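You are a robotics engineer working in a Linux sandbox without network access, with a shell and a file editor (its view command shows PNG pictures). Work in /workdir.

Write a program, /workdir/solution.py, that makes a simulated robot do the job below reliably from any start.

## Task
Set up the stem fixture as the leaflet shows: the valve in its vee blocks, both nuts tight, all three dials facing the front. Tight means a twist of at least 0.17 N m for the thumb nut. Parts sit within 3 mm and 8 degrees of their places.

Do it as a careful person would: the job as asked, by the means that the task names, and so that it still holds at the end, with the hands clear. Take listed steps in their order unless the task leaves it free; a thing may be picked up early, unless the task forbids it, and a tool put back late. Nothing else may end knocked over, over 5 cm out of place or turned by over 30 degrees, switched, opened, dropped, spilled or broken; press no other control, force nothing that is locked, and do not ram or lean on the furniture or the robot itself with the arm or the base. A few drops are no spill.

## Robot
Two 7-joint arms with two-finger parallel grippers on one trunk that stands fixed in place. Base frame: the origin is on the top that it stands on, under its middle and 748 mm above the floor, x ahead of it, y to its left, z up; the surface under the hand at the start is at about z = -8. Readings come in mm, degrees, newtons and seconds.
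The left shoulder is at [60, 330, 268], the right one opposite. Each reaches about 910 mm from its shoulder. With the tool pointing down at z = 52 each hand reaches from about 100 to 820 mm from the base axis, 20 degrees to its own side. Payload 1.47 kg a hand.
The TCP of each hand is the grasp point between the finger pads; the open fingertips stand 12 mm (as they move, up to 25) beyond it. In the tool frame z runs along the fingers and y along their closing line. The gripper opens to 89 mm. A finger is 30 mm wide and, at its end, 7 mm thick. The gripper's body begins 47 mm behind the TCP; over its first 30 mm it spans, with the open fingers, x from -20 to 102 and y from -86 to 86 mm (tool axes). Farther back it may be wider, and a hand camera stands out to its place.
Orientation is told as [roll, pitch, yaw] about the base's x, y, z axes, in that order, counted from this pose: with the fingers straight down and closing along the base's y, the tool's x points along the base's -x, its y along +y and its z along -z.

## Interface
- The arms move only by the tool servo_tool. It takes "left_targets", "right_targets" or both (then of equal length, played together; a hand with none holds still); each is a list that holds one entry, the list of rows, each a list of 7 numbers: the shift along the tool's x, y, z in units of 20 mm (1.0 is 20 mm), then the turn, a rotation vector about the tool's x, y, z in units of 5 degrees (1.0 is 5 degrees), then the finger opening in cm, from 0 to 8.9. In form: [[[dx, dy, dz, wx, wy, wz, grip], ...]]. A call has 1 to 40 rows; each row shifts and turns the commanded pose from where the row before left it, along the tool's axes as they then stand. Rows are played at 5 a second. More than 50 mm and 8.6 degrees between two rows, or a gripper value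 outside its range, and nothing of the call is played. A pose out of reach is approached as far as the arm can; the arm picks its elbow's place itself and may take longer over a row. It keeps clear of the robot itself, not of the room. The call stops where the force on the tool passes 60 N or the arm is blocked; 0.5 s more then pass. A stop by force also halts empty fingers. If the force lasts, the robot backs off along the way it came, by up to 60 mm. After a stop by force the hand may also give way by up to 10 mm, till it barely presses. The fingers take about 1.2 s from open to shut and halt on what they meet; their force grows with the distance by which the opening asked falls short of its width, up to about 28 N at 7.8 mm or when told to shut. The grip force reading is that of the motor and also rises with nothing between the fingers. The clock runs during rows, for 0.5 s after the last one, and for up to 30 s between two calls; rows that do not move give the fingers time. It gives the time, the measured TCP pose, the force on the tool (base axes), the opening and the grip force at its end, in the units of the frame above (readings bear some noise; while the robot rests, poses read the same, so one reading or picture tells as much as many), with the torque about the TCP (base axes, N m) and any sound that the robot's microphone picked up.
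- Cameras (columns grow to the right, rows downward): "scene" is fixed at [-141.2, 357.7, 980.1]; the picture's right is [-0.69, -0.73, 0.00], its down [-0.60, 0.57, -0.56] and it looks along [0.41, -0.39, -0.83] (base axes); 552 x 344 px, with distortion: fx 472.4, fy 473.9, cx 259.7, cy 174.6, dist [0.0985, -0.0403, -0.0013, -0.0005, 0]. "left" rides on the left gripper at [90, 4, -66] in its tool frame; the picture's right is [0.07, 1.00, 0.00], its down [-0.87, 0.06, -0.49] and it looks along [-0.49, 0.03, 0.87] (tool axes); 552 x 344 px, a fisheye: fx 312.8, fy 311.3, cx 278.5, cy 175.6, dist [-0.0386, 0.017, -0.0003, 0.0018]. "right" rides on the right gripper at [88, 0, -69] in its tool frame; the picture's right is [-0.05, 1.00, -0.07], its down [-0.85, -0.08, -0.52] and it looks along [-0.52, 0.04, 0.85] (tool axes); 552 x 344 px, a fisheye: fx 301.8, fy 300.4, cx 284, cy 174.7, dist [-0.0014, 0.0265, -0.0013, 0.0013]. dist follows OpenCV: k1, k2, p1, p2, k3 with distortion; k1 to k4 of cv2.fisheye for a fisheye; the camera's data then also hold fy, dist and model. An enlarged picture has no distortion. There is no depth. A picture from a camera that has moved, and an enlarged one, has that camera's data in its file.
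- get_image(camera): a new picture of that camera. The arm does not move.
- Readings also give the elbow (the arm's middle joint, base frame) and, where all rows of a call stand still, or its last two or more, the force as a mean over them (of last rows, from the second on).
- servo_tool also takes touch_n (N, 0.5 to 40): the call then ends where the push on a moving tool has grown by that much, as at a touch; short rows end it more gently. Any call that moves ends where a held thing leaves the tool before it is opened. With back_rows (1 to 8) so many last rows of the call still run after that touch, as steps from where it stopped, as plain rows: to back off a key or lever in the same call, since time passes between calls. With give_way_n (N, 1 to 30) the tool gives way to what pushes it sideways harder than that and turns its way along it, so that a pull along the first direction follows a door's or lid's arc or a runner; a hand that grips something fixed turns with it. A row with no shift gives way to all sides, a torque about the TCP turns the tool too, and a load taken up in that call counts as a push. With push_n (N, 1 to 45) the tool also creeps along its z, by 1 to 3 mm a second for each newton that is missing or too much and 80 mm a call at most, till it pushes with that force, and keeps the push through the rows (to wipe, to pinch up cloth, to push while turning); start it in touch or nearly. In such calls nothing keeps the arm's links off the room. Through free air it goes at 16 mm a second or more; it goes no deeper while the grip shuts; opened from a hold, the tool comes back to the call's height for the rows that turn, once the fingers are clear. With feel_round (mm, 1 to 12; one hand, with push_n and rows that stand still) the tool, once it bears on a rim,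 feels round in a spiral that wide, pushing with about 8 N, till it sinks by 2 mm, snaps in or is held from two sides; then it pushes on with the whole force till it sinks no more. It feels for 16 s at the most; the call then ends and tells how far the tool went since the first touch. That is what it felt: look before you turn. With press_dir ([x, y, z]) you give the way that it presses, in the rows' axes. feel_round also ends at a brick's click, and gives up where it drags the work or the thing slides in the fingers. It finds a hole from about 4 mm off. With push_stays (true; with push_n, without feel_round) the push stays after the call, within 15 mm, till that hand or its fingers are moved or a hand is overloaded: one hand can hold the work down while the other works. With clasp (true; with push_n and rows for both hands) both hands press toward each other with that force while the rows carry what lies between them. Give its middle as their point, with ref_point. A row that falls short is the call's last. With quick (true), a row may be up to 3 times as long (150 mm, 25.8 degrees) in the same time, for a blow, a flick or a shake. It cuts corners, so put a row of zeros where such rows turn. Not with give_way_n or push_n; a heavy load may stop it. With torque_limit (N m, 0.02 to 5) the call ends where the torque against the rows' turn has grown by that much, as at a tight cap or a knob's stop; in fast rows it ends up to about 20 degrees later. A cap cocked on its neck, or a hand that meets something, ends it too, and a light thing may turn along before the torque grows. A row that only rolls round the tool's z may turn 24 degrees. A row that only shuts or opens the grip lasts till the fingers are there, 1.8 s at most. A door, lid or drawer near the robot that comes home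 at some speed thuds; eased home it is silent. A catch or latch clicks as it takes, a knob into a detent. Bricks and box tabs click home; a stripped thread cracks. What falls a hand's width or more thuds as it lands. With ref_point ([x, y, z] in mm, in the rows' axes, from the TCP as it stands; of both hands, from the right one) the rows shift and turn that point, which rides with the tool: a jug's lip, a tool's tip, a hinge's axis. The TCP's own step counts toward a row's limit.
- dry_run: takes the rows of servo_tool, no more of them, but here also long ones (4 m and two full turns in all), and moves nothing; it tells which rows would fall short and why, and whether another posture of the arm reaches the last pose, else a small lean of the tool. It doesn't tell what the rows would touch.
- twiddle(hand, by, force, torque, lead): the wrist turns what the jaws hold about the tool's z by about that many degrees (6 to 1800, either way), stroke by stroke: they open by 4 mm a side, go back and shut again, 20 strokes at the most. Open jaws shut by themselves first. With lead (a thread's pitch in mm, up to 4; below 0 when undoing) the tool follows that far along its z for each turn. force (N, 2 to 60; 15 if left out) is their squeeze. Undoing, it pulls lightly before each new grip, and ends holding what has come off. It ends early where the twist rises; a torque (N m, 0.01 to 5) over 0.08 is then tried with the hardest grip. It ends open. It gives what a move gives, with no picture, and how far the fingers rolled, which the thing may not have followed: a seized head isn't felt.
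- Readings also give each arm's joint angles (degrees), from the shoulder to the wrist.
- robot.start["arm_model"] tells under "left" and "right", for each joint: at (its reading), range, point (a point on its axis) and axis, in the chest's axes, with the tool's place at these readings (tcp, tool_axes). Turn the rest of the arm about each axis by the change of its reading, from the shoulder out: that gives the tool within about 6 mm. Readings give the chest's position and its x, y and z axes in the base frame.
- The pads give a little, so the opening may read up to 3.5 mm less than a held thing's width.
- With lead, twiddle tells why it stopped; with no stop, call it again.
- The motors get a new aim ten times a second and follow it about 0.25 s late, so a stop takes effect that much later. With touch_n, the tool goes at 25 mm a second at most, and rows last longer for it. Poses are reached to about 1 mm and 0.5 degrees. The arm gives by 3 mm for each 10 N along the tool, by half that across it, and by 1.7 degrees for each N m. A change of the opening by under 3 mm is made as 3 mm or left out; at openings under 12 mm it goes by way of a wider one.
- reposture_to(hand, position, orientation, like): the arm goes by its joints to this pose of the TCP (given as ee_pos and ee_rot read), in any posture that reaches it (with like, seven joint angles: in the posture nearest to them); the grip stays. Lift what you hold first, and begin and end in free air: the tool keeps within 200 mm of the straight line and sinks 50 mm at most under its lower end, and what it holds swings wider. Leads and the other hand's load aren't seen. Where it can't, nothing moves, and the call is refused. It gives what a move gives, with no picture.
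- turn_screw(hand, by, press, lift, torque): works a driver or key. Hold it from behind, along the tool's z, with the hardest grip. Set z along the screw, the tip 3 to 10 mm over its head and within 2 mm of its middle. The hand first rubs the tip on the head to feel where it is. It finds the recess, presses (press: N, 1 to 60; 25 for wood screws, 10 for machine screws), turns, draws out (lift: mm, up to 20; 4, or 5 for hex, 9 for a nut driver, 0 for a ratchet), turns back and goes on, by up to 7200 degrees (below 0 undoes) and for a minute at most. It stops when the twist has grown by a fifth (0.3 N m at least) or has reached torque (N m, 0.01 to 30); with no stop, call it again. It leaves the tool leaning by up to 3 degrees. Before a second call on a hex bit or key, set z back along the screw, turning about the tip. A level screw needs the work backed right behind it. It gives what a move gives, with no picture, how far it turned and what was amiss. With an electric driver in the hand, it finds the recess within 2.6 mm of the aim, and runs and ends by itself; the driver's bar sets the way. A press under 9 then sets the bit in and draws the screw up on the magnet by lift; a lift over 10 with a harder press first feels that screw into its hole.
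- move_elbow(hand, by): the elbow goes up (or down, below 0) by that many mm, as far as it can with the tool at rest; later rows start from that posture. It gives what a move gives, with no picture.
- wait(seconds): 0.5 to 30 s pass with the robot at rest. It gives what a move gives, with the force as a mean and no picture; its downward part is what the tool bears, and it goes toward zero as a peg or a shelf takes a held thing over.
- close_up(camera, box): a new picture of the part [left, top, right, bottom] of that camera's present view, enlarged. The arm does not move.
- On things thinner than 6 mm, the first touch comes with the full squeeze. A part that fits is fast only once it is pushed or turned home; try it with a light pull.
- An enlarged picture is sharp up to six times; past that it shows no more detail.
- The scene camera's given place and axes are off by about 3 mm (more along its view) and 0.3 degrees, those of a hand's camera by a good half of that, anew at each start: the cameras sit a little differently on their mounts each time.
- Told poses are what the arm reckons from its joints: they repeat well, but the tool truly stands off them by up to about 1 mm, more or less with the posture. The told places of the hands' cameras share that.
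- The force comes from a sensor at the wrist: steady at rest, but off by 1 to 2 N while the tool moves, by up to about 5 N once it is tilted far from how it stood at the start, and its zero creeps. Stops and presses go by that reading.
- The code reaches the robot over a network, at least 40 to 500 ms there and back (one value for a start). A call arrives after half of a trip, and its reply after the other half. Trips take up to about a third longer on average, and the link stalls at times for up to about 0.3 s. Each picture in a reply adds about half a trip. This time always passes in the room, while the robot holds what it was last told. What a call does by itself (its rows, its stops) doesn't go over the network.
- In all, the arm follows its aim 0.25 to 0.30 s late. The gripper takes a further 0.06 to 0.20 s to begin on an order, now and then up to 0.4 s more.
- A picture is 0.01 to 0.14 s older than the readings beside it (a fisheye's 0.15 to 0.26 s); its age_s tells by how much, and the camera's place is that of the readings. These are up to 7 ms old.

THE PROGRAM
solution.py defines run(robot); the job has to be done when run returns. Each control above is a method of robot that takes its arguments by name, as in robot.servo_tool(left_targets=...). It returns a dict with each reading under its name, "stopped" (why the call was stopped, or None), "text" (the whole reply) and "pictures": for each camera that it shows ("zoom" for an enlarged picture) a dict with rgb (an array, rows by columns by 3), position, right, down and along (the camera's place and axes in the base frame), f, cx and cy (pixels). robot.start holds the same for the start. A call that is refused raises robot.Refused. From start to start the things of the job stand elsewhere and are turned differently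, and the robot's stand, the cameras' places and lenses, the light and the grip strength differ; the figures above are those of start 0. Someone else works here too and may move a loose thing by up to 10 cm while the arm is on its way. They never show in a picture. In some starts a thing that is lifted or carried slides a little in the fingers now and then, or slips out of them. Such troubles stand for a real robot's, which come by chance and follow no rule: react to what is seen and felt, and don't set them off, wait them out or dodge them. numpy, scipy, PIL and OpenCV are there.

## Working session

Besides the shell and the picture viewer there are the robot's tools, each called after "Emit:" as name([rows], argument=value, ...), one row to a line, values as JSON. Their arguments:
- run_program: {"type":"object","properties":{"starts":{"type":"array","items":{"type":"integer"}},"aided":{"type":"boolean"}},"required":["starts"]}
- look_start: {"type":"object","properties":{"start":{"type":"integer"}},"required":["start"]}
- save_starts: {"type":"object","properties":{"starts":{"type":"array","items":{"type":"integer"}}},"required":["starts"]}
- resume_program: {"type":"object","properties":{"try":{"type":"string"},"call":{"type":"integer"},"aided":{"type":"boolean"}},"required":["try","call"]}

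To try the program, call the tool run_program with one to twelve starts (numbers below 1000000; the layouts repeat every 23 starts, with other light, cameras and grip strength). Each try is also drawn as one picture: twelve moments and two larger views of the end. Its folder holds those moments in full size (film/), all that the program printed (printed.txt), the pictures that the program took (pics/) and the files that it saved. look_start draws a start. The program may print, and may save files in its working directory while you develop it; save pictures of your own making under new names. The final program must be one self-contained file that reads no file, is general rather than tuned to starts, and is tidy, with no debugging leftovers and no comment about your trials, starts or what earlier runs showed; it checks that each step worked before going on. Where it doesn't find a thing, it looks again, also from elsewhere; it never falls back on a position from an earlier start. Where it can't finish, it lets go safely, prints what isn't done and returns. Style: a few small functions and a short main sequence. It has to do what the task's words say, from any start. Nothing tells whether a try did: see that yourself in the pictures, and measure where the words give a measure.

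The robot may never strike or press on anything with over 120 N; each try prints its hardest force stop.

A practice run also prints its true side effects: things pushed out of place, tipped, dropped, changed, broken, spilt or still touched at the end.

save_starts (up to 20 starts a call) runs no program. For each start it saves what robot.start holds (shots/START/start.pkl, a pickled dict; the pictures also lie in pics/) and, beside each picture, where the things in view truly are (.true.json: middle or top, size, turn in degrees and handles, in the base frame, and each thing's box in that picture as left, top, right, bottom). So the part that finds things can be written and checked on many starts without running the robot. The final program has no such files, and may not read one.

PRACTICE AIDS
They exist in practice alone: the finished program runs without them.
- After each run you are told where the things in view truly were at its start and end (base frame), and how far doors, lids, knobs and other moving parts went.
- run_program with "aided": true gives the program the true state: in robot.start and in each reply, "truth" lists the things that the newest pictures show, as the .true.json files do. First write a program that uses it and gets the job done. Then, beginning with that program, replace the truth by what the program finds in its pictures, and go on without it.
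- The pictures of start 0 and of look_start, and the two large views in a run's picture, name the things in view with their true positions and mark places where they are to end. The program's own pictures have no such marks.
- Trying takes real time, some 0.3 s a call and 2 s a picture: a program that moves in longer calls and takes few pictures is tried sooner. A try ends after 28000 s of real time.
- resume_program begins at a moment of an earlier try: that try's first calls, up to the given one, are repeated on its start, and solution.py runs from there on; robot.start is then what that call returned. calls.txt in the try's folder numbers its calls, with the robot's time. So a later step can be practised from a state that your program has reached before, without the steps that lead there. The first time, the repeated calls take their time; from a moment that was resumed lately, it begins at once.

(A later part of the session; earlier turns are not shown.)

Emit:
run_program(starts=[11,23,24,27,28,30,34,35,37,43], aided=true)

```text
start 11: the program ran to its end; ended at 2641 s after 1586 calls; force stops 0; side effects: none; picture: runs/021_start11/film.png
truly, at the start (base frame, mm): vee block middle [485.0, -132.0, 13.0], turned -24.0 degrees; end stop middle [243.0, -145.0, 16.0], turned 146.0 degrees; spacer pillar middle [476.0, 58.0, 22.0], turned -149.0 degrees; vee block middle [350.0, -47.0, 13.0], turned 5.0 degrees; end stop middle [357.0, -103.0, 16.0], turned -13.0 degrees; spacer pillar middle [570.0, 30.0, 22.0], turned 145.0 degrees; gauge bridge middle [289.0, 150.0, 3.0], turned -17.0 degrees; setting valve middle [885.0, -76.0, 24.0], turned -17.0 degrees; gauge bush middle [711.0, 40.0, 6.0], turned -160.0 degrees; dial gauge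 middle [654.0, -123.0, 10.0], turned -31.0 degrees; gauge bush middle [870.0, -208.0, 6.0], turned -74.0 degrees; dial gauge middle [885.0, 143.0, 6.0], turned 155.0 degrees; gauge bush middle [696.0, -148.0, 6.0], turned -3.0 degrees; dial gauge middle [649.0, 93.0, 6.0], turned -178.0 degrees; thumb nut middle [293.0, 41.0, 4.0], turned -145.0 degrees; thumb nut middle [219.0, -47.0, 4.0], turned 7.0 degrees
truly, at the end (base frame, mm): vee block middle [536.0, -34.0, 31.0], turned -3.0 degrees; end stop middle [501.0, -32.0, 34.0], turned -98.0 degrees; spacer pillar middle [476.0, -29.0, 40.0], turned 162.0 degrees; vee block middle [621.0, -39.0, 31.0], turned -3.0 degrees; end stop middle [646.0, -41.0, 34.0], turned -61.0 degrees; spacer pillar middle [682.0, -43.0, 40.0], turned 141.0 degrees; gauge bridge middle [579.0, -37.0, 70.0], turned -4.0 degrees; setting valve middle [574.0, -36.0, 43.0], turned -93.0 degrees; gauge bush middle [536.0, -35.0, 75.0], turned -140.0 degrees; dial gauge middle [536.0, -35.0, 89.0], turned -4.0 degrees; gauge bush middle [621.0, -40.0, 75.0], turned -142.0 degrees; dial gauge middle [621.0, -40.0, 89.0], turned -4.0 degrees; gauge bush middle [579.0, -37.0, 75.0], turned 37.0 degrees; dial gauge middle [579.0, -38.0, 89.0], turned -4.0 degrees; thumb nut middle [475.0, -30.0, 83.0], turned -162.0 degrees; thumb nut middle [682.0, -44.0, 83.0], turned -71.0 degrees
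Not done: dial, dial, dial (the dial sits askew in the fingers).
cpu 386 wall 2652 pics 249 MB 284

start 23: the program ran to its end; ended at 1578 s after 654 calls; force stops 0; side effects: none; picture: runs/021_start23/film.png
truly, at the start (base frame, mm): vee block middle [266.0, 415.0, 8.0], turned -97.0 degrees; end stop middle [509.0, 274.0, 11.0], turned -79.0 degrees; spacer pillar middle [273.0, 158.0, 17.0], turned -9.0 degrees; vee block middle [318.0, 98.0, 8.0], turned -71.0 degrees; end stop middle [242.0, 42.0, 11.0], turned 67.0 degrees; spacer pillar middle [189.0, 171.0, 17.0], turned 163.0 degrees; gauge bridge middle [443.0, 99.0, -2.0], turned -74.0 degrees; setting valve middle [291.0, -403.0, 20.0], turned -90.0 degrees; gauge bush middle [484.0, -202.0, 1.0], turned -180.0 degrees; dial gauge middle [411.0, -158.0, 1.0], turned 2.0 degrees; gauge bush middle [306.0, -226.0, 1.0], turned -104.0 degrees; dial gauge middle [233.0, -127.0, 6.0], turned 151.0 degrees; gauge bush middle [251.0, -157.0, 1.0], turned -40.0 degrees; dial gauge middle [407.0, -534.0, 1.0], turned -161.0 degrees; thumb nut middle [223.0, 340.0, -1.0], turned -143.0 degrees; thumb nut middle [284.0, 237.0, -1.0], turned 113.0 degrees
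truly, at the end (base frame, mm): vee block middle [320.0, -99.0, 27.0], turned 92.0 degrees; end stop middle [316.0, 23.0, 30.0], turned -151.0 degrees; spacer pillar middle [315.0, 48.0, 36.0], turned -22.0 degrees; vee block middle [318.0, -13.0, 27.0], turned -88.0 degrees; end stop middle [321.0, -124.0, 30.0], turned 129.0 degrees; spacer pillar middle [322.0, -161.0, 36.0], turned 153.0 degrees; gauge bridge middle [318.0, -56.0, 66.0], turned -88.0 degrees; setting valve middle [319.0, -52.0, 39.0], turned 2.0 degrees; gauge bush middle [317.0, -12.0, 71.0], turned -117.0 degrees; dial gauge middle [319.0, -98.0, 85.0], turned -88.0 degrees; gauge bush middle [318.0, -55.0, 71.0], turned -98.0 degrees; dial gauge middle [318.0, -55.0, 85.0], turned -88.0 degrees; gauge bush middle [320.0, -98.0, 71.0], turned 61.0 degrees; dial gauge middle [316.0, -12.0, 85.0], turned -89.0 degrees; thumb nut middle [322.0, -161.0, 79.0], turned 152.0 degrees; thumb nut middle [315.0, 49.0, 79.0], turned 16.0 degrees
cpu 101 wall 1672 pics 108 MB 280

start 24: the program ran to its end; ended at 1778 s after 851 calls; force stops 0; side effects: none; picture: runs/021_start24/film.png
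truly, at the start (base frame, mm): vee block middle [222.0, 224.0, 6.0], turned -99.0 degrees; end stop middle [375.0, 105.0, 9.0], turned -50.0 degrees; spacer pillar middle [361.0, 34.0, 15.0], turned 14.0 degrees; vee block middle [371.0, 187.0, 6.0], turned -112.0 degrees; end stop middle [410.0, 26.0, 9.0], turned -155.0 degrees; spacer pillar middle [224.0, 74.0, 15.0], turned 131.0 degrees; gauge bridge middle [574.0, 410.0, -4.0], turned 48.0 degrees; setting valve middle [270.0, -281.0, 18.0], turned 171.0 degrees; gauge bush middle [385.0, -65.0, -1.0], turned 138.0 degrees; dial gauge middle [427.0, -32.0, -1.0], turned 99.0 degrees; gauge bush middle [80.0, -158.0, -1.0], turned -54.0 degrees; dial gauge middle [486.0, -269.0, -1.0], turned 131.0 degrees; gauge bush middle [453.0, -104.0, -1.0], turned 78.0 degrees; dial gauge middle [178.0, -135.0, 4.0], turned 28.0 degrees; thumb nut middle [242.0, 399.0, -3.0], turned -122.0 degrees; thumb nut middle [290.0, 335.0, -3.0], turned -57.0 degrees
truly, at the end (base frame, mm): vee block middle [289.0, -27.0, 25.0], turned 85.0 degrees; end stop middle [287.0, -51.0, 28.0], turned -114.0 degrees; spacer pillar middle [301.0, 121.0, 34.0], turned 76.0 degrees; vee block middle [296.0, 59.0, 25.0], turned -94.0 degrees; end stop middle [299.0, 95.0, 28.0], turned 153.0 degrees; spacer pillar middle [283.0, -88.0, 34.0], turned 52.0 degrees; gauge bridge middle [293.0, 17.0, 64.0], turned -95.0 degrees; setting valve middle [293.0, 20.0, 37.0], turned -5.0 degrees; gauge bush middle [296.0, 59.0, 69.0], turned -179.0 degrees; dial gauge middle [291.0, 17.0, 83.0], turned -94.0 degrees; gauge bush middle [289.0, -26.0, 69.0], turned -56.0 degrees; dial gauge middle [289.0, -27.0, 83.0], turned -95.0 degrees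; gauge bush middle [292.0, 17.0, 69.0], turned 91.0 degrees; dial gauge middle [295.0, 59.0, 84.0], turned -96.0 degrees; thumb nut middle [283.0, -88.0, 77.0], turned 31.0 degrees; thumb nut middle [301.0, 121.0, 77.0], turned 149.0 degrees
cpu 173 wall 1734 pics 160 MB 285

start 27: the program ran to its end; ended at 1580 s after 764 calls; force stops 0; side effects: none; picture: runs/021_start27/film.png
truly, at the start (base frame, mm): vee block middle [113.0, 84.0, 6.0], turned -60.0 degrees; end stop middle [153.0, 254.0, 9.0], turned -128.0 degrees; spacer pillar middle [227.0, 325.0, 15.0], turned 32.0 degrees; vee block middle [292.0, 108.0, 6.0], turned -126.0 degrees; end stop middle [417.0, 114.0, 9.0], turned -75.0 degrees; spacer pillar middle [346.0, 78.0, 15.0], turned 74.0 degrees; gauge bridge middle [480.0, 179.0, -4.0], turned 170.0 degrees; setting valve middle [297.0, -419.0, 18.0], turned 6.0 degrees; gauge bush middle [231.0, -240.0, 0.0], turned -120.0 degrees; dial gauge middle [391.0, -271.0, -1.0], turned 178.0 degrees; gauge bush middle [392.0, -54.0, 0.0], turned 148.0 degrees; dial gauge middle [209.0, -412.0, -1.0], turned -81.0 degrees; gauge bush middle [234.0, -106.0, 0.0], turned -86.0 degrees; dial gauge middle [480.0, -137.0, -1.0], turned 138.0 degrees; thumb nut middle [143.0, 171.0, -3.0], turned -77.0 degrees; thumb nut middle [291.0, 275.0, -3.0], turned -49.0 degrees
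truly, at the end (base frame, mm): vee block middle [310.0, -128.0, 25.0], turned -86.0 degrees; end stop middle [311.0, -153.0, 28.0], turned -168.0 degrees; spacer pillar middle [313.0, -190.0, 34.0], turned -25.0 degrees; vee block middle [304.0, -42.0, 25.0], turned -86.0 degrees; end stop middle [302.0, -6.0, 28.0], turned -115.0 degrees; spacer pillar middle [300.0, 20.0, 34.0], turned 66.0 degrees; gauge bridge middle [307.0, -85.0, 65.0], turned 94.0 degrees; setting valve middle [307.0, -79.0, 37.0], turned 4.0 degrees; gauge bush middle [304.0, -42.0, 69.0], turned -58.0 degrees; dial gauge middle [304.0, -43.0, 84.0], turned -86.0 degrees; gauge bush middle [307.0, -85.0, 69.0], turned 157.0 degrees; dial gauge middle [309.0, -128.0, 84.0], turned -86.0 degrees; gauge bush middle [309.0, -128.0, 69.0], turned 145.0 degrees; dial gauge middle [307.0, -86.0, 84.0], turned -85.0 degrees; thumb nut middle [313.0, -190.0, 77.0], turned 16.0 degrees; thumb nut middle [300.0, 20.0, 77.0], turned -35.0 degrees
cpu 170 wall 1645 pics 121 MB 394

start 28: the program ran to its end; ended at 2039 s after 983 calls; force stops 0; side effects: none; picture: runs/021_start28/film.png
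truly, at the start (base frame, mm): vee block middle [163.0, 281.0, 10.0], turned 53.0 degrees; end stop middle [291.0, 474.0, 12.0], turned 170.0 degrees; spacer pillar middle [492.0, 426.0, 19.0], turned 154.0 degrees; vee block middle [411.0, 258.0, 10.0], turned -136.0 degrees; end stop middle [445.0, 144.0, 12.0], turned 88.0 degrees; spacer pillar middle [222.0, 101.0, 19.0], turned 33.0 degrees; gauge bridge middle [487.0, 207.0, -1.0], turned 88.0 degrees; setting valve middle [234.0, -120.0, 21.0], turned -131.0 degrees; gauge bush middle [549.0, -72.0, 3.0], turned 39.0 degrees; dial gauge middle [438.0, 171.0, 3.0], turned -137.0 degrees; gauge bush middle [261.0, 7.0, 3.0], turned 166.0 degrees; dial gauge middle [215.0, 11.0, 3.0], turned -130.0 degrees; gauge bush middle [101.0, 116.0, 3.0], turned -57.0 degrees; dial gauge middle [359.0, -270.0, 9.0], turned -51.0 degrees; thumb nut middle [455.0, 574.0, 1.0], turned -53.0 degrees; thumb nut middle [412.0, 537.0, 1.0], turned 27.0 degrees
truly, at the end (base frame, mm): vee block middle [324.0, 141.0, 28.0], turned -96.0 degrees; end stop middle [337.0, 262.0, 31.0], turned 59.0 degrees; spacer pillar middle [318.0, 80.0, 37.0], turned 29.0 degrees; vee block middle [333.0, 226.0, 28.0], turned 84.0 degrees; end stop middle [322.0, 117.0, 31.0], turned 23.0 degrees; spacer pillar middle [339.0, 288.0, 37.0], turned 28.0 degrees; gauge bridge middle [329.0, 184.0, 67.0], turned 84.0 degrees; setting valve middle [329.0, 189.0, 40.0], turned -5.0 degrees; gauge bush middle [329.0, 184.0, 72.0], turned 33.0 degrees; dial gauge middle [324.0, 142.0, 86.0], turned -96.0 degrees; gauge bush middle [334.0, 227.0, 72.0], turned -138.0 degrees; dial gauge middle [329.0, 184.0, 87.0], turned -93.0 degrees; gauge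 bush middle [325.0, 141.0, 72.0], turned -40.0 degrees; dial gauge middle [333.0, 227.0, 86.0], turned -96.0 degrees; thumb nut middle [318.0, 80.0, 80.0], turned -76.0 degrees; thumb nut middle [339.0, 287.0, 80.0], turned 59.0 degrees
cpu 217 wall 2229 pics 198 MB 268

start 30: the program ran to its end; ended at 1473 s after 733 calls; force stops 0; side effects: none; picture: runs/021_start30/film.png
truly, at the start (base frame, mm): vee block middle [439.0, -100.0, 13.0], turned 24.0 degrees; end stop middle [383.0, 7.0, 16.0], turned -77.0 degrees; spacer pillar middle [202.0, 275.0, 22.0], turned -4.0 degrees; vee block middle [327.0, 3.0, 13.0], turned -126.0 degrees; end stop middle [246.0, 138.0, 16.0], turned -145.0 degrees; spacer pillar middle [215.0, -105.0, 22.0], turned 170.0 degrees; gauge bridge middle [444.0, 263.0, 2.0], turned -72.0 degrees; setting valve middle [263.0, -490.0, 25.0], turned -113.0 degrees; gauge bush middle [235.0, -585.0, 14.0], turned 157.0 degrees; dial gauge middle [174.0, -486.0, 5.0], turned 162.0 degrees; gauge bush middle [296.0, -572.0, 14.0], turned 144.0 degrees; dial gauge middle [522.0, -472.0, 5.0], turned 149.0 degrees; gauge bush middle [415.0, -670.0, 6.0], turned -147.0 degrees; dial gauge middle [330.0, -289.0, 25.0], turned -21.0 degrees; thumb nut middle [367.0, 87.0, 3.0], turned -88.0 degrees; thumb nut middle [340.0, 170.0, 3.0], turned -72.0 degrees
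truly, at the end (base frame, mm): vee block middle [300.0, -237.0, 32.0], turned -91.0 degrees; end stop middle [302.0, -107.0, 35.0], turned -47.0 degrees; spacer pillar middle [300.0, -302.0, 42.0], turned 64.0 degrees; vee block middle [302.0, -145.0, 32.0], turned -91.0 degrees; end stop middle [300.0, -262.0, 35.0], turned -162.0 degrees; spacer pillar middle [303.0, -80.0, 42.0], turned -162.0 degrees; gauge bridge middle [301.0, -190.0, 74.0], turned -91.0 degrees; setting valve middle [301.0, -184.0, 45.0], turned -1.0 degrees; gauge bush middle [302.0, -190.0, 79.0], turned -117.0 degrees; dial gauge middle [302.0, -145.0, 94.0], turned -91.0 degrees; gauge bush middle [302.0, -145.0, 79.0], turned -98.0 degrees; dial gauge middle [301.0, -236.0, 94.0], turned -91.0 degrees; gauge bush middle [301.0, -236.0, 79.0], turned -34.0 degrees; dial gauge middle [302.0, -190.0, 95.0], turned -90.0 degrees; thumb nut middle [300.0, -302.0, 87.0], turned 83.0 degrees; thumb nut middle [302.0, -80.0, 87.0], turned 132.0 degrees
cpu 129 wall 1551 pics 122 MB 197

start 34: the program ran to its end; ended at 1490 s after 805 calls; force stops 0; side effects: none; picture: runs/021_start34/film.png
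truly, at the start (base frame, mm): vee block middle [485.0, -132.0, 13.0], turned -24.0 degrees; end stop middle [243.0, -145.0, 16.0], turned 146.0 degrees; spacer pillar middle [476.0, 58.0, 22.0], turned -149.0 degrees; vee block middle [350.0, -47.0, 13.0], turned 5.0 degrees; end stop middle [357.0, -103.0, 16.0], turned -13.0 degrees; spacer pillar middle [570.0, 30.0, 22.0], turned 145.0 degrees; gauge bridge middle [289.0, 150.0, 3.0], turned -17.0 degrees; setting valve middle [885.0, -76.0, 24.0], turned -22.0 degrees; gauge bush middle [711.0, 40.0, 6.0], turned -160.0 degrees; dial gauge middle [622.0, -128.0, 6.0], turned -135.0 degrees; gauge bush middle [870.0, -208.0, 6.0], turned -74.0 degrees; dial gauge middle [880.0, 131.0, 6.0], turned 136.0 degrees; gauge bush middle [696.0, -148.0, 6.0], turned -3.0 degrees; dial gauge middle [668.0, 82.0, 10.0], turned -78.0 degrees; thumb nut middle [293.0, 41.0, 4.0], turned -145.0 degrees; thumb nut middle [219.0, -47.0, 4.0], turned 7.0 degrees
truly, at the end (base frame, mm): vee block middle [536.0, -34.0, 31.0], turned -4.0 degrees; end stop middle [500.0, -31.0, 34.0], turned 107.0 degrees; spacer pillar middle [475.0, -29.0, 40.0], turned 163.0 degrees; vee block middle [621.0, -40.0, 31.0], turned -4.0 degrees; end stop middle [646.0, -41.0, 34.0], turned -69.0 degrees; spacer pillar middle [682.0, -43.0, 40.0], turned 167.0 degrees; gauge bridge middle [578.0, -37.0, 70.0], turned -4.0 degrees; setting valve middle [572.0, -37.0, 43.0], turned 129.0 degrees; gauge bush middle [711.0, 40.0, 6.0], turned -160.0 degrees; dial gauge middle [622.0, -128.0, 6.0], turned -135.0 degrees; gauge bush middle [870.0, -208.0, 6.0], turned -74.0 degrees; dial gauge middle [880.0, 131.0, 6.0], turned 136.0 degrees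; gauge bush middle [696.0, -148.0, 6.0], turned -3.0 degrees; dial gauge middle [668.0, 82.0, 10.0], turned -78.0 degrees; thumb nut middle [475.0, -30.0, 90.0], turned 144.0 degrees; thumb nut middle [218.0, -48.0, 4.0], turned 7.0 degrees
CUT too many mishaps
cpu 157 wall 1364 pics 154 MB 301

start 35: the program ran to its end; ended at 1755 s after 827 calls; force stops 0; side effects: none; picture: runs/021_start35/film.png
truly, at the start (base frame, mm): vee block middle [208.0, -44.0, 9.0], turned -102.0 degrees; end stop middle [218.0, 53.0, 12.0], turned 5.0 degrees; spacer pillar middle [641.0, -55.0, 18.0], turned 154.0 degrees; vee block middle [357.0, 0.0, 9.0], turned -77.0 degrees; end stop middle [480.0, -271.0, 12.0], turned -139.0 degrees; spacer pillar middle [347.0, -86.0, 18.0], turned -7.0 degrees; gauge bridge middle [446.0, 99.0, -1.0], turned -79.0 degrees; setting valve middle [125.0, -553.0, 21.0], turned -97.0 degrees; gauge bush middle [387.0, -481.0, 3.0], turned 148.0 degrees; dial gauge middle [335.0, -228.0, 26.0], turned 65.0 degrees; gauge bush middle [383.0, -297.0, 3.0], turned 101.0 degrees; dial gauge middle [189.0, -439.0, 4.0], turned 180.0 degrees; gauge bush middle [346.0, -730.0, 3.0], turned -134.0 degrees; dial gauge middle [221.0, -493.0, 23.0], turned -39.0 degrees; thumb nut middle [317.0, 157.0, 1.0], turned -121.0 degrees; thumb nut middle [374.0, 80.0, 1.0], turned -84.0 degrees
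truly, at the end (base frame, mm): vee block middle [314.0, -181.0, 28.0], turned -95.0 degrees; end stop middle [318.0, -145.0, 31.0], turned 4.0 degrees; spacer pillar middle [302.0, -327.0, 37.0], turned 90.0 degrees; vee block middle [307.0, -266.0, 28.0], turned -95.0 degrees; end stop middle [305.0, -291.0, 31.0], turned -110.0 degrees; spacer pillar middle [319.0, -120.0, 37.0], turned -27.0 degrees; gauge bridge middle [311.0, -224.0, 68.0], turned -95.0 degrees; setting valve middle [311.0, -217.0, 40.0], turned -5.0 degrees; gauge bush middle [315.0, -181.0, 72.0], turned -112.0 degrees; dial gauge middle [310.0, -224.0, 87.0], turned -95.0 degrees; gauge bush middle [311.0, -224.0, 72.0], turned 126.0 degrees; dial gauge middle [315.0, -181.0, 87.0], turned -95.0 degrees; gauge bush middle [307.0, -267.0, 72.0], turned -1.0 degrees; dial gauge middle [306.0, -267.0, 87.0], turned -95.0 degrees; thumb nut middle [302.0, -328.0, 80.0], turned 155.0 degrees; thumb nut middle [320.0, -120.0, 80.0], turned -121.0 degrees
cpu 165 wall 1709 pics 135 MB 273

start 37: the program ran to its end; ended at 1376 s after 669 calls; force stops 0; side effects: none; picture: runs/021_start37/film.png
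truly, at the start (base frame, mm): vee block middle [308.0, 537.0, 13.0], turned -77.0 degrees; end stop middle [383.0, 244.0, 15.0], turned -75.0 degrees; spacer pillar middle [266.0, 393.0, 22.0], turned -95.0 degrees; vee block middle [374.0, 447.0, 13.0], turned -47.0 degrees; end stop middle [150.0, 485.0, 15.0], turned -63.0 degrees; spacer pillar middle [160.0, 293.0, 22.0], turned 129.0 degrees; gauge bridge middle [474.0, 695.0, 2.0], turned 89.0 degrees; setting valve middle [190.0, -94.0, 24.0], turned -108.0 degrees; gauge bush middle [454.0, 169.0, 6.0], turned 29.0 degrees; dial gauge middle [290.0, 69.0, 5.0], turned 13.0 degrees; gauge bush middle [406.0, 58.0, 6.0], turned 85.0 degrees; dial gauge middle [147.0, 164.0, 10.0], turned -152.0 degrees; gauge bush middle [484.0, 108.0, 6.0], turned 153.0 degrees; dial gauge middle [519.0, -29.0, 5.0], turned -129.0 degrees; thumb nut middle [262.0, 490.0, 4.0], turned -71.0 degrees; thumb nut middle [354.0, 573.0, 4.0], turned -43.0 degrees
truly, at the end (base frame, mm): vee block middle [311.0, 200.0, 31.0], turned 93.0 degrees; end stop middle [305.0, 324.0, 34.0], turned 19.0 degrees; spacer pillar middle [304.0, 349.0, 41.0], turned -77.0 degrees; vee block middle [308.0, 287.0, 31.0], turned -88.0 degrees; end stop middle [313.0, 175.0, 34.0], turned -30.0 degrees; spacer pillar middle [314.0, 138.0, 41.0], turned 101.0 degrees; gauge bridge middle [309.0, 244.0, 71.0], turned -87.0 degrees; setting valve middle [309.0, 248.0, 44.0], turned -88.0 degrees; gauge bush middle [309.0, 244.0, 77.0], turned 25.0 degrees; dial gauge middle [311.0, 200.0, 91.0], turned -87.0 degrees; gauge bush middle [308.0, 287.0, 76.0], turned 71.0 degrees; dial gauge middle [309.0, 243.0, 92.0], turned -88.0 degrees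; gauge bush middle [312.0, 200.0, 76.0], turned 107.0 degrees; dial gauge middle [307.0, 287.0, 91.0], turned -87.0 degrees; thumb nut middle [304.0, 349.0, 84.0], turned 96.0 degrees; thumb nut middle [315.0, 138.0, 84.0], turned 80.0 degrees
cpu 95 wall 1358 pics 113 MB 268

start 43: the program ran to its end; ended at 1634 s after 723 calls; force stops 0; side effects: none; picture: runs/021_start43/film.png
truly, at the start (base frame, mm): vee block middle [283.0, 373.0, 6.0], turned -95.0 degrees; end stop middle [164.0, 316.0, 9.0], turned 108.0 degrees; spacer pillar middle [366.0, 353.0, 16.0], turned -31.0 degrees; vee block middle [474.0, 360.0, 6.0], turned -85.0 degrees; end stop middle [275.0, 410.0, 9.0], turned 119.0 degrees; spacer pillar middle [119.0, 450.0, 16.0], turned -45.0 degrees; gauge bridge middle [517.0, 553.0, -4.0], turned 91.0 degrees; setting valve middle [183.0, -116.0, 18.0], turned -121.0 degrees; gauge bush middle [396.0, 186.0, 0.0], turned -153.0 degrees; dial gauge middle [516.0, -245.0, -1.0], turned -135.0 degrees; gauge bush middle [542.0, 197.0, 0.0], turned 91.0 degrees; dial gauge middle [220.0, 114.0, -1.0], turned -123.0 degrees; gauge bush middle [402.0, 137.0, 0.0], turned 90.0 degrees; dial gauge middle [277.0, 13.0, -1.0], turned 86.0 degrees; thumb nut middle [451.0, 481.0, -3.0], turned -57.0 degrees; thumb nut middle [411.0, 538.0, -3.0], turned -89.0 degrees
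truly, at the end (base frame, mm): vee block middle [332.0, 161.0, 26.0], turned 89.0 degrees; end stop middle [331.0, 136.0, 28.0], turned 3.0 degrees; spacer pillar middle [336.0, 313.0, 35.0], turned -34.0 degrees; vee block middle [333.0, 249.0, 26.0], turned -91.0 degrees; end stop middle [335.0, 286.0, 28.0], turned 27.0 degrees; spacer pillar middle [330.0, 98.0, 35.0], turned 164.0 degrees; gauge bridge middle [333.0, 205.0, 66.0], turned -92.0 degrees; setting valve middle [333.0, 211.0, 38.0], turned -93.0 degrees; gauge bush middle [332.0, 161.0, 71.0], turned 180.0 degrees; dial gauge middle [333.0, 205.0, 86.0], turned -91.0 degrees; gauge bush middle [335.0, 249.0, 71.0], turned 140.0 degrees; dial gauge middle [331.0, 161.0, 86.0], turned -92.0 degrees; gauge bush middle [333.0, 205.0, 71.0], turned 39.0 degrees; dial gauge middle [334.0, 249.0, 86.0], turned -92.0 degrees; thumb nut middle [330.0, 98.0, 79.0], turned 32.0 degrees; thumb nut middle [335.0, 312.0, 79.0], turned 24.0 degrees
cpu 160 wall 1639 pics 139 MB 299
```

```bash
cd /workdir && ls && wc -l src/*.py && cat ms.sh lg.sh && ./ms.sh 21 11 34
```

```text
build.py
dev
dv.py
ev.py
fm.py
fv.py
ih.py
ih2.py
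lg.sh
mont.py
ms.sh
pics
ps.py
resume.txt
rt.py
runs
shots
solution.py
src
start0
sv.py
sw.py
t1.py
t2.py
t3.out
t3.py
t4.py
t5.py
t6.py
t7.py
t8.py
t9.py
tab.py
tv.py
wh.py
wv.py
  199 src/a_geom.py
  125 src/b_kit.py
  135 src/c_vision.py
  193 src/d_find.py
  245 src/e_arm.py
  110 src/f_bench.py
  206 src/g_survey.py
  149 src/h_plan.py
  216 src/i_carry.py
  187 src/j_job.py
 1765 total
#!/bin/bash
# ms.sh run starts... : steps and mishaps
r=$1; shift
for s in "$@"; do echo -n "$s: "; grep -E "STEP|MISHAP|heard|Error" runs/$(printf %03d $r)_start$s/log.txt | grep -v "does not come right" | sed -E 's/^\[([0-9]+) t[0-9]+ c[0-9]+\] STEP ([0-9]+).*/S\2@\1/; s/^\[([0-9]+) t[0-9]+ c[0-9]+\] MISHAP (the )?(.{0,48}).*/[\1 \3]/; s/^\[([0-9]+) t.*heard: ([a-z, ]{0,20}).*/<\1 \2>/' | tr '\n' ' '; echo; done
#!/bin/bash
# lg.sh run start from to [width]  : log lines between call numbers
awk -v a=$3 -v b=$4 '{n=substr($1,2)+0; if(n>=a&&n<=b) print}' runs/$(printf %03d $1)_start$2/log.txt | sed -E 's/(left|right) joints allow[^]]*\]//; s/the force on the tool changed by as much as was asked[^.]*\.?/TOUCH/; s/stops so far: [0-9]+, the hardest at [0-9]+ N//; s/ +/ /g; s/\[ /[/g; s/ cpu 0\.[0-9]//; s/stopped in row ([0-9]+) \((left|right) hand\):/@\1/; s/ t[0-9]+ c[0-9]+\]/]/' | if [ -z "$J" ]; then sed -E 's/ J \[[^]]*\]//'; else cat; fi | cut -c1-${5:-260}
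11: S0@144 S1@167 S2@197 S3@219 S4@241 S5@272 S6@294 S7@318 S8@352 S9@401 S10@447 S11@469 S12@500 S13@552 S14@647 S15@772 [825 dial cannot be gripped] [869 stopped in row 6 (left hand): the arm was blocke] [1042 dial sits askew in the fingers] [1116 dial sits askew in the fingers] [1201 dial sits askew in the fingers] [1279 dial sits askew in the fingers] [1348 dial sits askew in the fingers] [1432 dial sits askew in the fingers] [1584 dial sits askew in the fingers] 
34: S0@194 S1@217 S2@250 S3@273 S4@295 S5@327 S6@349 S7@371 [381 stopped in row 5 (left hand): the arm was blocke] [387 stopped in row 5 (left hand): the arm was blocke] S8@416 [431 stopped in row 6 (left hand): the held thing lef] [479 nut does not sit at its place] [607 no camera can be brought to look there] [617 stopped in row 2 (left hand): the arm was blocke] [688 nut does not go home] [789 stopped in row 2 (left hand): the arm was blocke] [794 stopped in row 5 (left hand): the arm was blocke] [805 no camera can be brought to look there] 
```

```bash
cd /workdir && cat src/j_job.py src/i_carry.py
```

```text
# ---------------------------------------------------------------- the job

# The leaflet's steps: a part, and where its middle belongs along the plate and over the table.
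STEPS = ([('vee block', x, PLATE_TOP + 15.8) for x in VEE_PINS] + [('end stop', x, PLATE_TOP + 18.65) for x in STOP_PINS]
         + [('valve', np.mean(STOP_PINS), PLATE_TOP + 27.4)] + [('pillar', x, PLATE_TOP + 24.85) for x in STUDS]
         + [('bridge', 0, BRIDGE_TOP - 5.7)] + [('nut', x, BRIDGE_TOP + 7.15) for x in STUDS]
         + [('bush', x, BRIDGE_TOP - 1.7) for x in GAUGE_HOLES] + [('dial', x, BRIDGE_TOP + 30.6) for x in GAUGE_HOLES])
RECHECKS = STEPS[-3:-1]  # the dials that a later one may have brushed
THREAD, PITCH, TIGHTENING = 7.2, 1.15, .25  # a nut's way along the thread, its way in one turn, its twist in N m
ATTEMPTS = 14


def seat_of(bench, name, x, z):
    return bench.plate.pose @ shift(x * bench.scale, 0, z * bench.scale) @ turn(-90 * Y * (name == 'valve'))


def lay_aside(bench, part):
    """Lays a part, or else a neighbour that hems it in, on a clear spot; failing that, shoves it."""
    for other in sorted(bench.loose(), key=lambda thing: norm(thing.middle - part.middle))[:3]:
        if norm(other.middle - part.middle) < other.shape.radius + 70:
            views = examine(bench, other)
            plan = rehearsed(bench, plan_aside, other)
            if plan.hand:
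                carry(bench, plan, views)
                return confirm(bench, other, [portrait(bench, plan.hand, other)])
    plan = rehearsed(bench, plan_shove, part)
    if plan.hand:
        return shove(bench, plan)
    bench.forget(part)
    raise Mishap(f'the {part.name} cannot be gripped')


def lies_on_plate(bench, part):
    corners = apply(inv(bench.plate.pose) @ part.pose, part.shape.corners)
    return (abs(corners[:, :2]) < bench.plate.shape.corners.max(0)[:2] - 3).all(1).any()


def will_be_hemmed_in(bench, part):
    """Whether the finished fixture would keep the fingers from a part."""
    later = copy(bench)
    later.things = [thing for thing in bench.things if thing.fixed]
    later.things += [Thing(step[0], shape_of(step[0], bench.scale), seat_of(bench, *step)) for step in STEPS]
    return norm(part.middle - bench.plate.middle) < 230 and not plan_aside(later, part).hand


def check_seat(bench, part, least_views=1):
    """Makes sure, if need be from more sides, that a part sits at its place, and sees which way a dial faces."""
    views, goal, dial = [], part.pose, part.name == 'dial'
    hand = min(bench.hands, key=lambda h: distance(h.pose, goal))
    for side in (0, -.8, .8):
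        if side or distance(hand.pose, goal) > 130:
            hand = bench.aim(part.middle, 230, unit(Z + side * bench.plate.pose[:3, 1]))
        views.append(portrait(bench, hand, part))
        score, pose = best_of(refine(part.shape, start, views, (1, 1, 3, 3, 3, 8), known=True)
                              for start in goal @ spins(12 if dial else 1))
        part.fixed = score > .35 and distance(pose, goal) < 2.5 + dial and angle(pose[:3, 2], goal[:3, 2]) < 6
        if part.fixed and len(views) >= least_views:
            part.pose = goal @ turn(bearing((inv(goal) @ pose)[:, 0]) * Z * dial)
            return
    score, part.pose = best_of(refine(part.shape, shift(0, 0, height) @ goal, views, FREE, known=True)
                               for height in range(0, 60, 4))
    if score < .35:
        bench.forget(part)
    raise Mishap(f'the {part.name} does not sit at its place')


def take_again(bench, part, degrees=0):
    """Grips a part on the fixture so that it can be turned about its own axis."""
    plan = rehearsed(bench, plan_turn, part, degrees)
    if not plan.hand:
        raise Mishap(f'the {part.name} cannot be gripped')
    hover_over(bench, plan)
    grasp(plan)
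    return plan


def screw_down(bench, nut, seat):
    """Turns a nut till it has withstood the tightening twist twice; tells whether it has, down on the bridge."""
    plan, stalls = take_again(bench, nut), 0
    hand = plan.hand
    for _ in range(8):
        lead = PITCH if hand.pose[2, 3] - plan.pick[2, 3] > seat[2, 3] - nut.pose[2, 3] + 1 else .05
        hand.read(hand.robot.twiddle(hand=hand.side, by=1080, lead=lead, torque=TIGHTENING))
        stalls = stalls + 1 if 'rose to the torque' in hand.reply['text'] else 0
        if stalls == 2:
            break
    let_go(plan)
    nut.pose = seat
    check_seat(bench, nut)
    return stalls == 2


def face_front(bench, dial, seat):
    """Tells whether a dial in its bush is seen to face the front, and else turns it that way."""
    check_seat(bench, dial, 2)
    off = np.clip(bearing((inv(dial.pose) @ seat)[:, 0]), -120, 120)
    if abs(off) > 3:
        plan = take_again(bench, dial, off)
        plan.hand.move(plan.place)
        let_go(plan)
        dial.pose = plan.goal
    return abs(off) <= 3


def better_laid_aside(bench, part, goals, costs):
    """Whether a part gets to a goal more easily if it is set down and taken anew on the way."""
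    direct = plan_move(bench, part, goals, costs).cost
    aside = plan_aside(bench, part) if direct > 5 else Plan()
    return aside.hand and aside.cost + plan_move(bench, Thing(part.name, part.shape, aside.goal), goals, costs).cost < direct - 1


def bring(bench, name, seat):
    """One move toward having a part of that name at its seat; gives the part once it is there."""
    find_again(bench, name)
    strays = [part for part in bench.loose()
              if lies_on_plate(bench, part) or (name == 'bridge' and will_be_hemmed_in(bench, part))]
    if strays and [part.name for part in strays] != [name]:
        return lay_aside(bench, max(strays, key=lambda part: part.middle[2]))
    if not bench.loose(name):
        raise Mishap(f'no {name} is to be found')
    goals = seat @ (spins(24) if name == 'dial' else symmetries(name))
    costs = (name == 'dial') * 2 * np.sqrt(angle(goals[:, :3, 0], seat[:3, 0]) / 180)
    part = min(strays or bench.loose(name), key=lambda p: plan_move(bench, p, goals, costs).cost)
    if better_laid_aside(bench, part, goals, costs):
        return lay_aside(bench, part)
    views = examine(bench, part)
    plan = rehearsed(bench, plan_move, part, goals, costs)
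    if not plan.hand:
        return lay_aside(bench, part)
    carry(bench, plan, views, bench.named('bridge')[0] if name in ('bush', 'dial') else bench.plate)
    check_seat(bench, part)
    return part


def set_dial(bench, seat):
    """One move toward having a dial in a bush and facing the front; tells whether it does."""
    for dial in bench.named('dial'):
        if dial.fixed and distance(dial.pose, seat) < 5:
            return face_front(bench, dial, seat)
    bring(bench, 'dial', seat)
    return False


def persist(step, *arguments):
    """Repeats a step till it gives a result, also after mishaps."""
    trouble = 'it does not come right'
    for _ in range(ATTEMPTS):
        try:
            if result := step(*arguments):
                return result
        except Mishap as mishap:
            trouble = str(mishap)
    raise Mishap(trouble)


def fit(bench, name, x, z):
    """Does one of the leaflet's steps."""
    seat = seat_of(bench, name, x, z)
    if name == 'dial':
        persist(set_dial, bench, seat)
    elif name == 'nut':
        persist(screw_down, bench, persist(bring, bench, name, seat @ shift(0, 0, THREAD)), seat)
    else:
        persist(bring, bench, name, seat)


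def survey(bench):
    views = find_plate(bench)
    find_leaflet(bench, views)
    measure_plate(bench)
    find_tray(bench, views)
    search(bench, COUNTS, bench.plate.middle)
    touch_plate(bench)


def run(robot):
    bench, to_do = Bench(robot), STEPS + RECHECKS
    try:
        survey(bench)
        while to_do:
            fit(bench, *to_do[0])
            to_do.pop(0)
    except Mishap as mishap:
        print(f'Not done: {", ".join(name for name, _, _ in to_do)} ({mishap}).')
    for hand in bench.hands:
        with suppress(Mishap):
            bench.park(hand)
# ---------------------------------------------------------------- taking and carrying

def above(pose, relief, skin, clearance, least):
    """The pose raised by at least `least`, and so far that the skin clears everything."""
    return shift(0, 0, max(least, clearance - relief.headroom(np.array([pose]), skin)[1, 0])) @ pose


def withdrawn(pose, height):
    """A tool pose raised in such a way that open fingers slide off what is between them."""
    way = Z - pose[:3, 1] * pose[2, 1]
    return shift(*way / way[2] * height) @ pose


def among(bench, view, subject):
    """The view with everything near its subject as what may hide that."""
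    view.screens = [thing for thing in bench.things if thing is not subject and thing.name != 'wall'
                    and norm(thing.middle - subject.middle) < thing.shape.radius + subject.shape.radius + 50]
    return view


def portrait(bench, hand, part):
    return among(bench, bench.picture(hand, part.middle, part.shape.radius + 25), part)


def confirm(bench, part, views):
    """Brings a part's pose up to date, also if it lies another way up, or forgets the part if it is gone."""
    score, pose = track(part.shape, part.pose, views, freedom(part.name, part.pose), 10, part.name == 'valve')
    found = [(score + .06, score, pose)]
    for view, handy in product(views[-2:], (True, False)) if part.name in SMALL and score < SURE else ():
        _, guess = find_small(part.name, part.shape, level_at(bench, part.middle), view.without(view.screens, 1), handy)
        if guess is not None:
            score, pose = refine(part.shape, guess, views, freedom(part.name, guess))
            found.append((score, score, pose))
    _, score, pose = best_of(found)
    if score < .35:
        bench.forget(part)
        bench.false_finds.append(part)
        raise Mishap(f'the {part.name} is not where it was')
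    part.pose = pose


def examine(bench, part):
    """Close looks from two sides at a part that does not stand on a face; gives the pictures."""
    if freedom(part.name, part.pose) != FREE:
        return []
    across = .35 * unit(np.cross(Z, part.pose[:3, 2] + .2 * part.pose[:3, 0]))
    views = [portrait(bench, bench.aim(part.middle, 220, unit(Z + side)), part) for side in (across, -across)]
    confirm(bench, part, views)
    return views


def hover_over(bench, plan):
    hand, relief = plan.hand, bench.relief()
    bench.make_room(hand)
    if not bench.travel(hand, above(plan.pick, relief, hand.skin(plan.width, WIDE_OPEN), 20, 50), relief):
        raise Mishap(f'the {plan.part.name} is out of reach')


def last_look(bench, plan, views):
    """Corrects a plan by where the part now lies."""
    part, before = plan.part, plan.part.pose
    confirm(bench, part, [*views, portrait(bench, plan.hand, part)])
    part.pose = min(part.pose @ symmetries(part.name), key=lambda pose: norm(pose - before))
    if distance(before, part.pose) > 8 or norm(rotation_vector(inv(before) @ part.pose)) > 20:
        raise Mishap(f'the {part.name} has moved')
    if part.name in ROUND:
        part.pose = moved_to(swing(before[:3, 2], part.pose[:3, 2]) @ before, part.pose[:3, 3])
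    plan.pick = part.pose @ inv(before) @ plan.pick


def holds(plan):
    return -3.5 < plan.hand.width - plan.width < 2.8


def grasp(plan):
    """Lowers the fingers round a part and shuts them."""
    hand, pick = plan.hand, plan.pick
    hand.grip(plan.width + PLAY)
    hand.follow([withdrawn(pick, hand.pose[2, 3] - pick[2, 3] - 5)])
    if hand.move(pick, 4, touch_n=4) or distance(hand.pose, pick) < 2.5:
        hand.grip(0)
        if holds(plan):
            return
    hand.snags.append(pick)
    let_go(plan)
    raise Mishap(f'the fingers did not get hold of the {plan.part.name}')


def let_go(plan):
    hand = plan.hand
    hand.grip(plan.width + PLAY)
    clear = withdrawn(hand.aim, 55)
    if not hand.move(clear, 12):
        hand.raise_elbow()
        hand.move(clear, 12)
    hand.grip(WIDE_OPEN)


def in_hand(bench, plan, view, held):
    """How the part now sits in the fingers, as its pose in the tool's frame.

    One picture tells depth poorly, so little of a shift along the line of sight is believed.
    """
    hand, part = plan.hand, plan.part
    part.pose = before = hand.pose @ held
    score, pose = refine(part.shape, before, [among(bench, view, part)], (1.5, .6, 1.5, 1, .5, 1), hand.pose, True)
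    found = [(score - .02 * distance(pose, before), score, pose)]
    for pitch, x, z in product((0, -14, 14), (0, -4, 4), (0, 5)):
        if best_of(found)[0] < GOOD:
            slid = shift(x, 0, z + 12) @ turn(pitch * Y) @ shift(0, 0, -12)
            score, pose = refine(part.shape, hand.pose @ slid @ held, [view], (3, .6, 3, 1, 6, 1), hand.pose, True)
            change = .02 * min(distance(pose, before), 6) + .02 * min(angle(pose[:3, 2], before[:3, 2]), 5)
            found.append((score - change, score, pose))
    _, score, pose = best_of(found)
    if score < .25:
        raise Mishap(f'the {part.name} sits askew in the fingers')
    pinch = apply(hand.pose, 12 * Z)
    sight, moved = pinch - view.eye, apply(pose @ inv(before), pinch) - pinch
    level_sight = sight * [1, 1, .4]
    part.pose = shift(*-.8 * sight * (moved @ level_sight) / (sight @ level_sight)) @ pose
    return inv(hand.pose) @ part.pose


def drift_of(bench, base, view):
    """The small move that takes a fixed thing from where it is thought to be to where the view shows it."""
    step = adjust(base.shape, lambda x, _: base.pose @ nudge(x), (1, 1, .3, .01, .01, .4), [among(bench, view, base)],
                  (7, 5, 3, 2))
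    return base.pose @ nudge(step) @ inv(base.pose)


def lower(hand, place):
    """Lowers what the hand holds till it bears."""
    hand.move(moved_to(place, np.r_[place[:2, 3], hand.aim[2, 3]]), 8)
    hand.move(shift(0, 0, -4) @ place, 2.5, touch_n=3.5)


def work_home(plan, held, place):
    """Eases a part that has caught down to its place, by twisting and feeling round; tells whether it got there."""
    hand, name = plan.hand, plan.part.name
    twists = np.array([1, 2, 3, 2, 1, 0, -1, -2, -3, -2, -1, 0] * 2) * (2.5 if name == 'dial' else 6)
    for twisting in (False,) if name in ('vee block', 'valve', 'bridge') else (True, True, False, True):
        if holds(plan) and hand.pose[2, 3] > place[2, 3] + 1.5:
            axis, down = shift(*(hand.aim @ held)[:3, 3]), (-hand.pose[2, :3]).tolist()
            if twisting:
                hand.play([axis @ turn(twist * Z) @ inv(axis) @ hand.aim for twist in twists], push_n=7, press_dir=down)
            else:
                hand.play([hand.aim] * 3, push_n=10, feel_round=3, press_dir=down)
    return -2.5 < hand.pose[2, 3] - place[2, 3] < 3


def deliver(bench, plan, goal, held, base):
    """Carries a held part over its goal, looks at both, and lowers it."""
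    hand, part, relief = plan.hand, plan.part, bench.relief(plan.part)
    load = apply(held, part.shape.skin)
    hover = above(goal @ inv(held), relief, np.vstack([load, hand.skin(plan.width, plan.width)]), 16, 20)
    hand.follow(between(hand.aim, shift(0, 0, 20) @ hand.aim, 8))
    if not bench.travel(hand, hover, relief, [load]):
        raise Mishap('the place is out of reach')
    for _ in range(3):
        middle = apply(hand.pose @ held, part.shape.middle)
        view = bench.picture(hand, (2 * middle + goal[:3, 3]) / 3, max(70, part.shape.radius + 20))
        if not holds(plan):
            raise Mishap(f'the {part.name} has slipped out')
        held = in_hand(bench, plan, view, held)
        place = (drift_of(bench, base, view) if base else SAME) @ goal @ inv(held)
        lower(hand, place)
        if not base or work_home(plan, held, place) or not holds(plan):
            return
        hand.rise(hover[2, 3] - hand.pose[2, 3], 10)
    raise Mishap(f'the {part.name} does not go home')


def carry(bench, plan, views, base=None):
    """Takes a part to the plan's goal and lets it go there; else puts it back or notes its loss."""
    hand, part, goal = plan.hand, plan.part, plan.goal
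    hover_over(bench, plan)
    last_look(bench, plan, views)
    grasp(plan)
    held = inv(hand.pose) @ part.pose
    try:
        deliver(bench, plan, goal, held, base)
    except Mishap:
        hand.grip(0)
        if hand.width > 2 or norm((hand.pose @ held - goal)[:2, 3]) > 15:
            put_back(bench, plan, held)
            bench.forget(part)
            raise
    let_go(plan)
    part.pose = goal


def shove(bench, plan):
    """Pushes a part along with shut fingers; it then has to be found anew."""
    hand = plan.hand
    hover_over(bench, plan)
    hand.grip(0)
    if hand.move(plan.pick, 4, touch_n=4):
        hand.move(plan.place, 4, touch_n=6)
    hand.rise(60)
    plan.part.pose = plan.goal
    bench.forget(plan.part)


def put_back(bench, plan, held):
    """Sets a part that is still held down where it was taken or, failing that, on what is under it."""
    hand = plan.hand
    if hand.width > 2:
        hand.snags.append(plan.place)
        with suppress(Mishap):
            bench.travel(hand, shift(0, 0, 40) @ plan.pick, bench.relief(plan.part), [apply(held, plan.part.shape.skin)])
    if hand.width > 2:
        hand.rise(plan.pick[2, 3] - hand.pose[2, 3] - 2, 3, touch_n=3)
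        let_go(plan)
    plan.part.pose = hand.pose @ held
```

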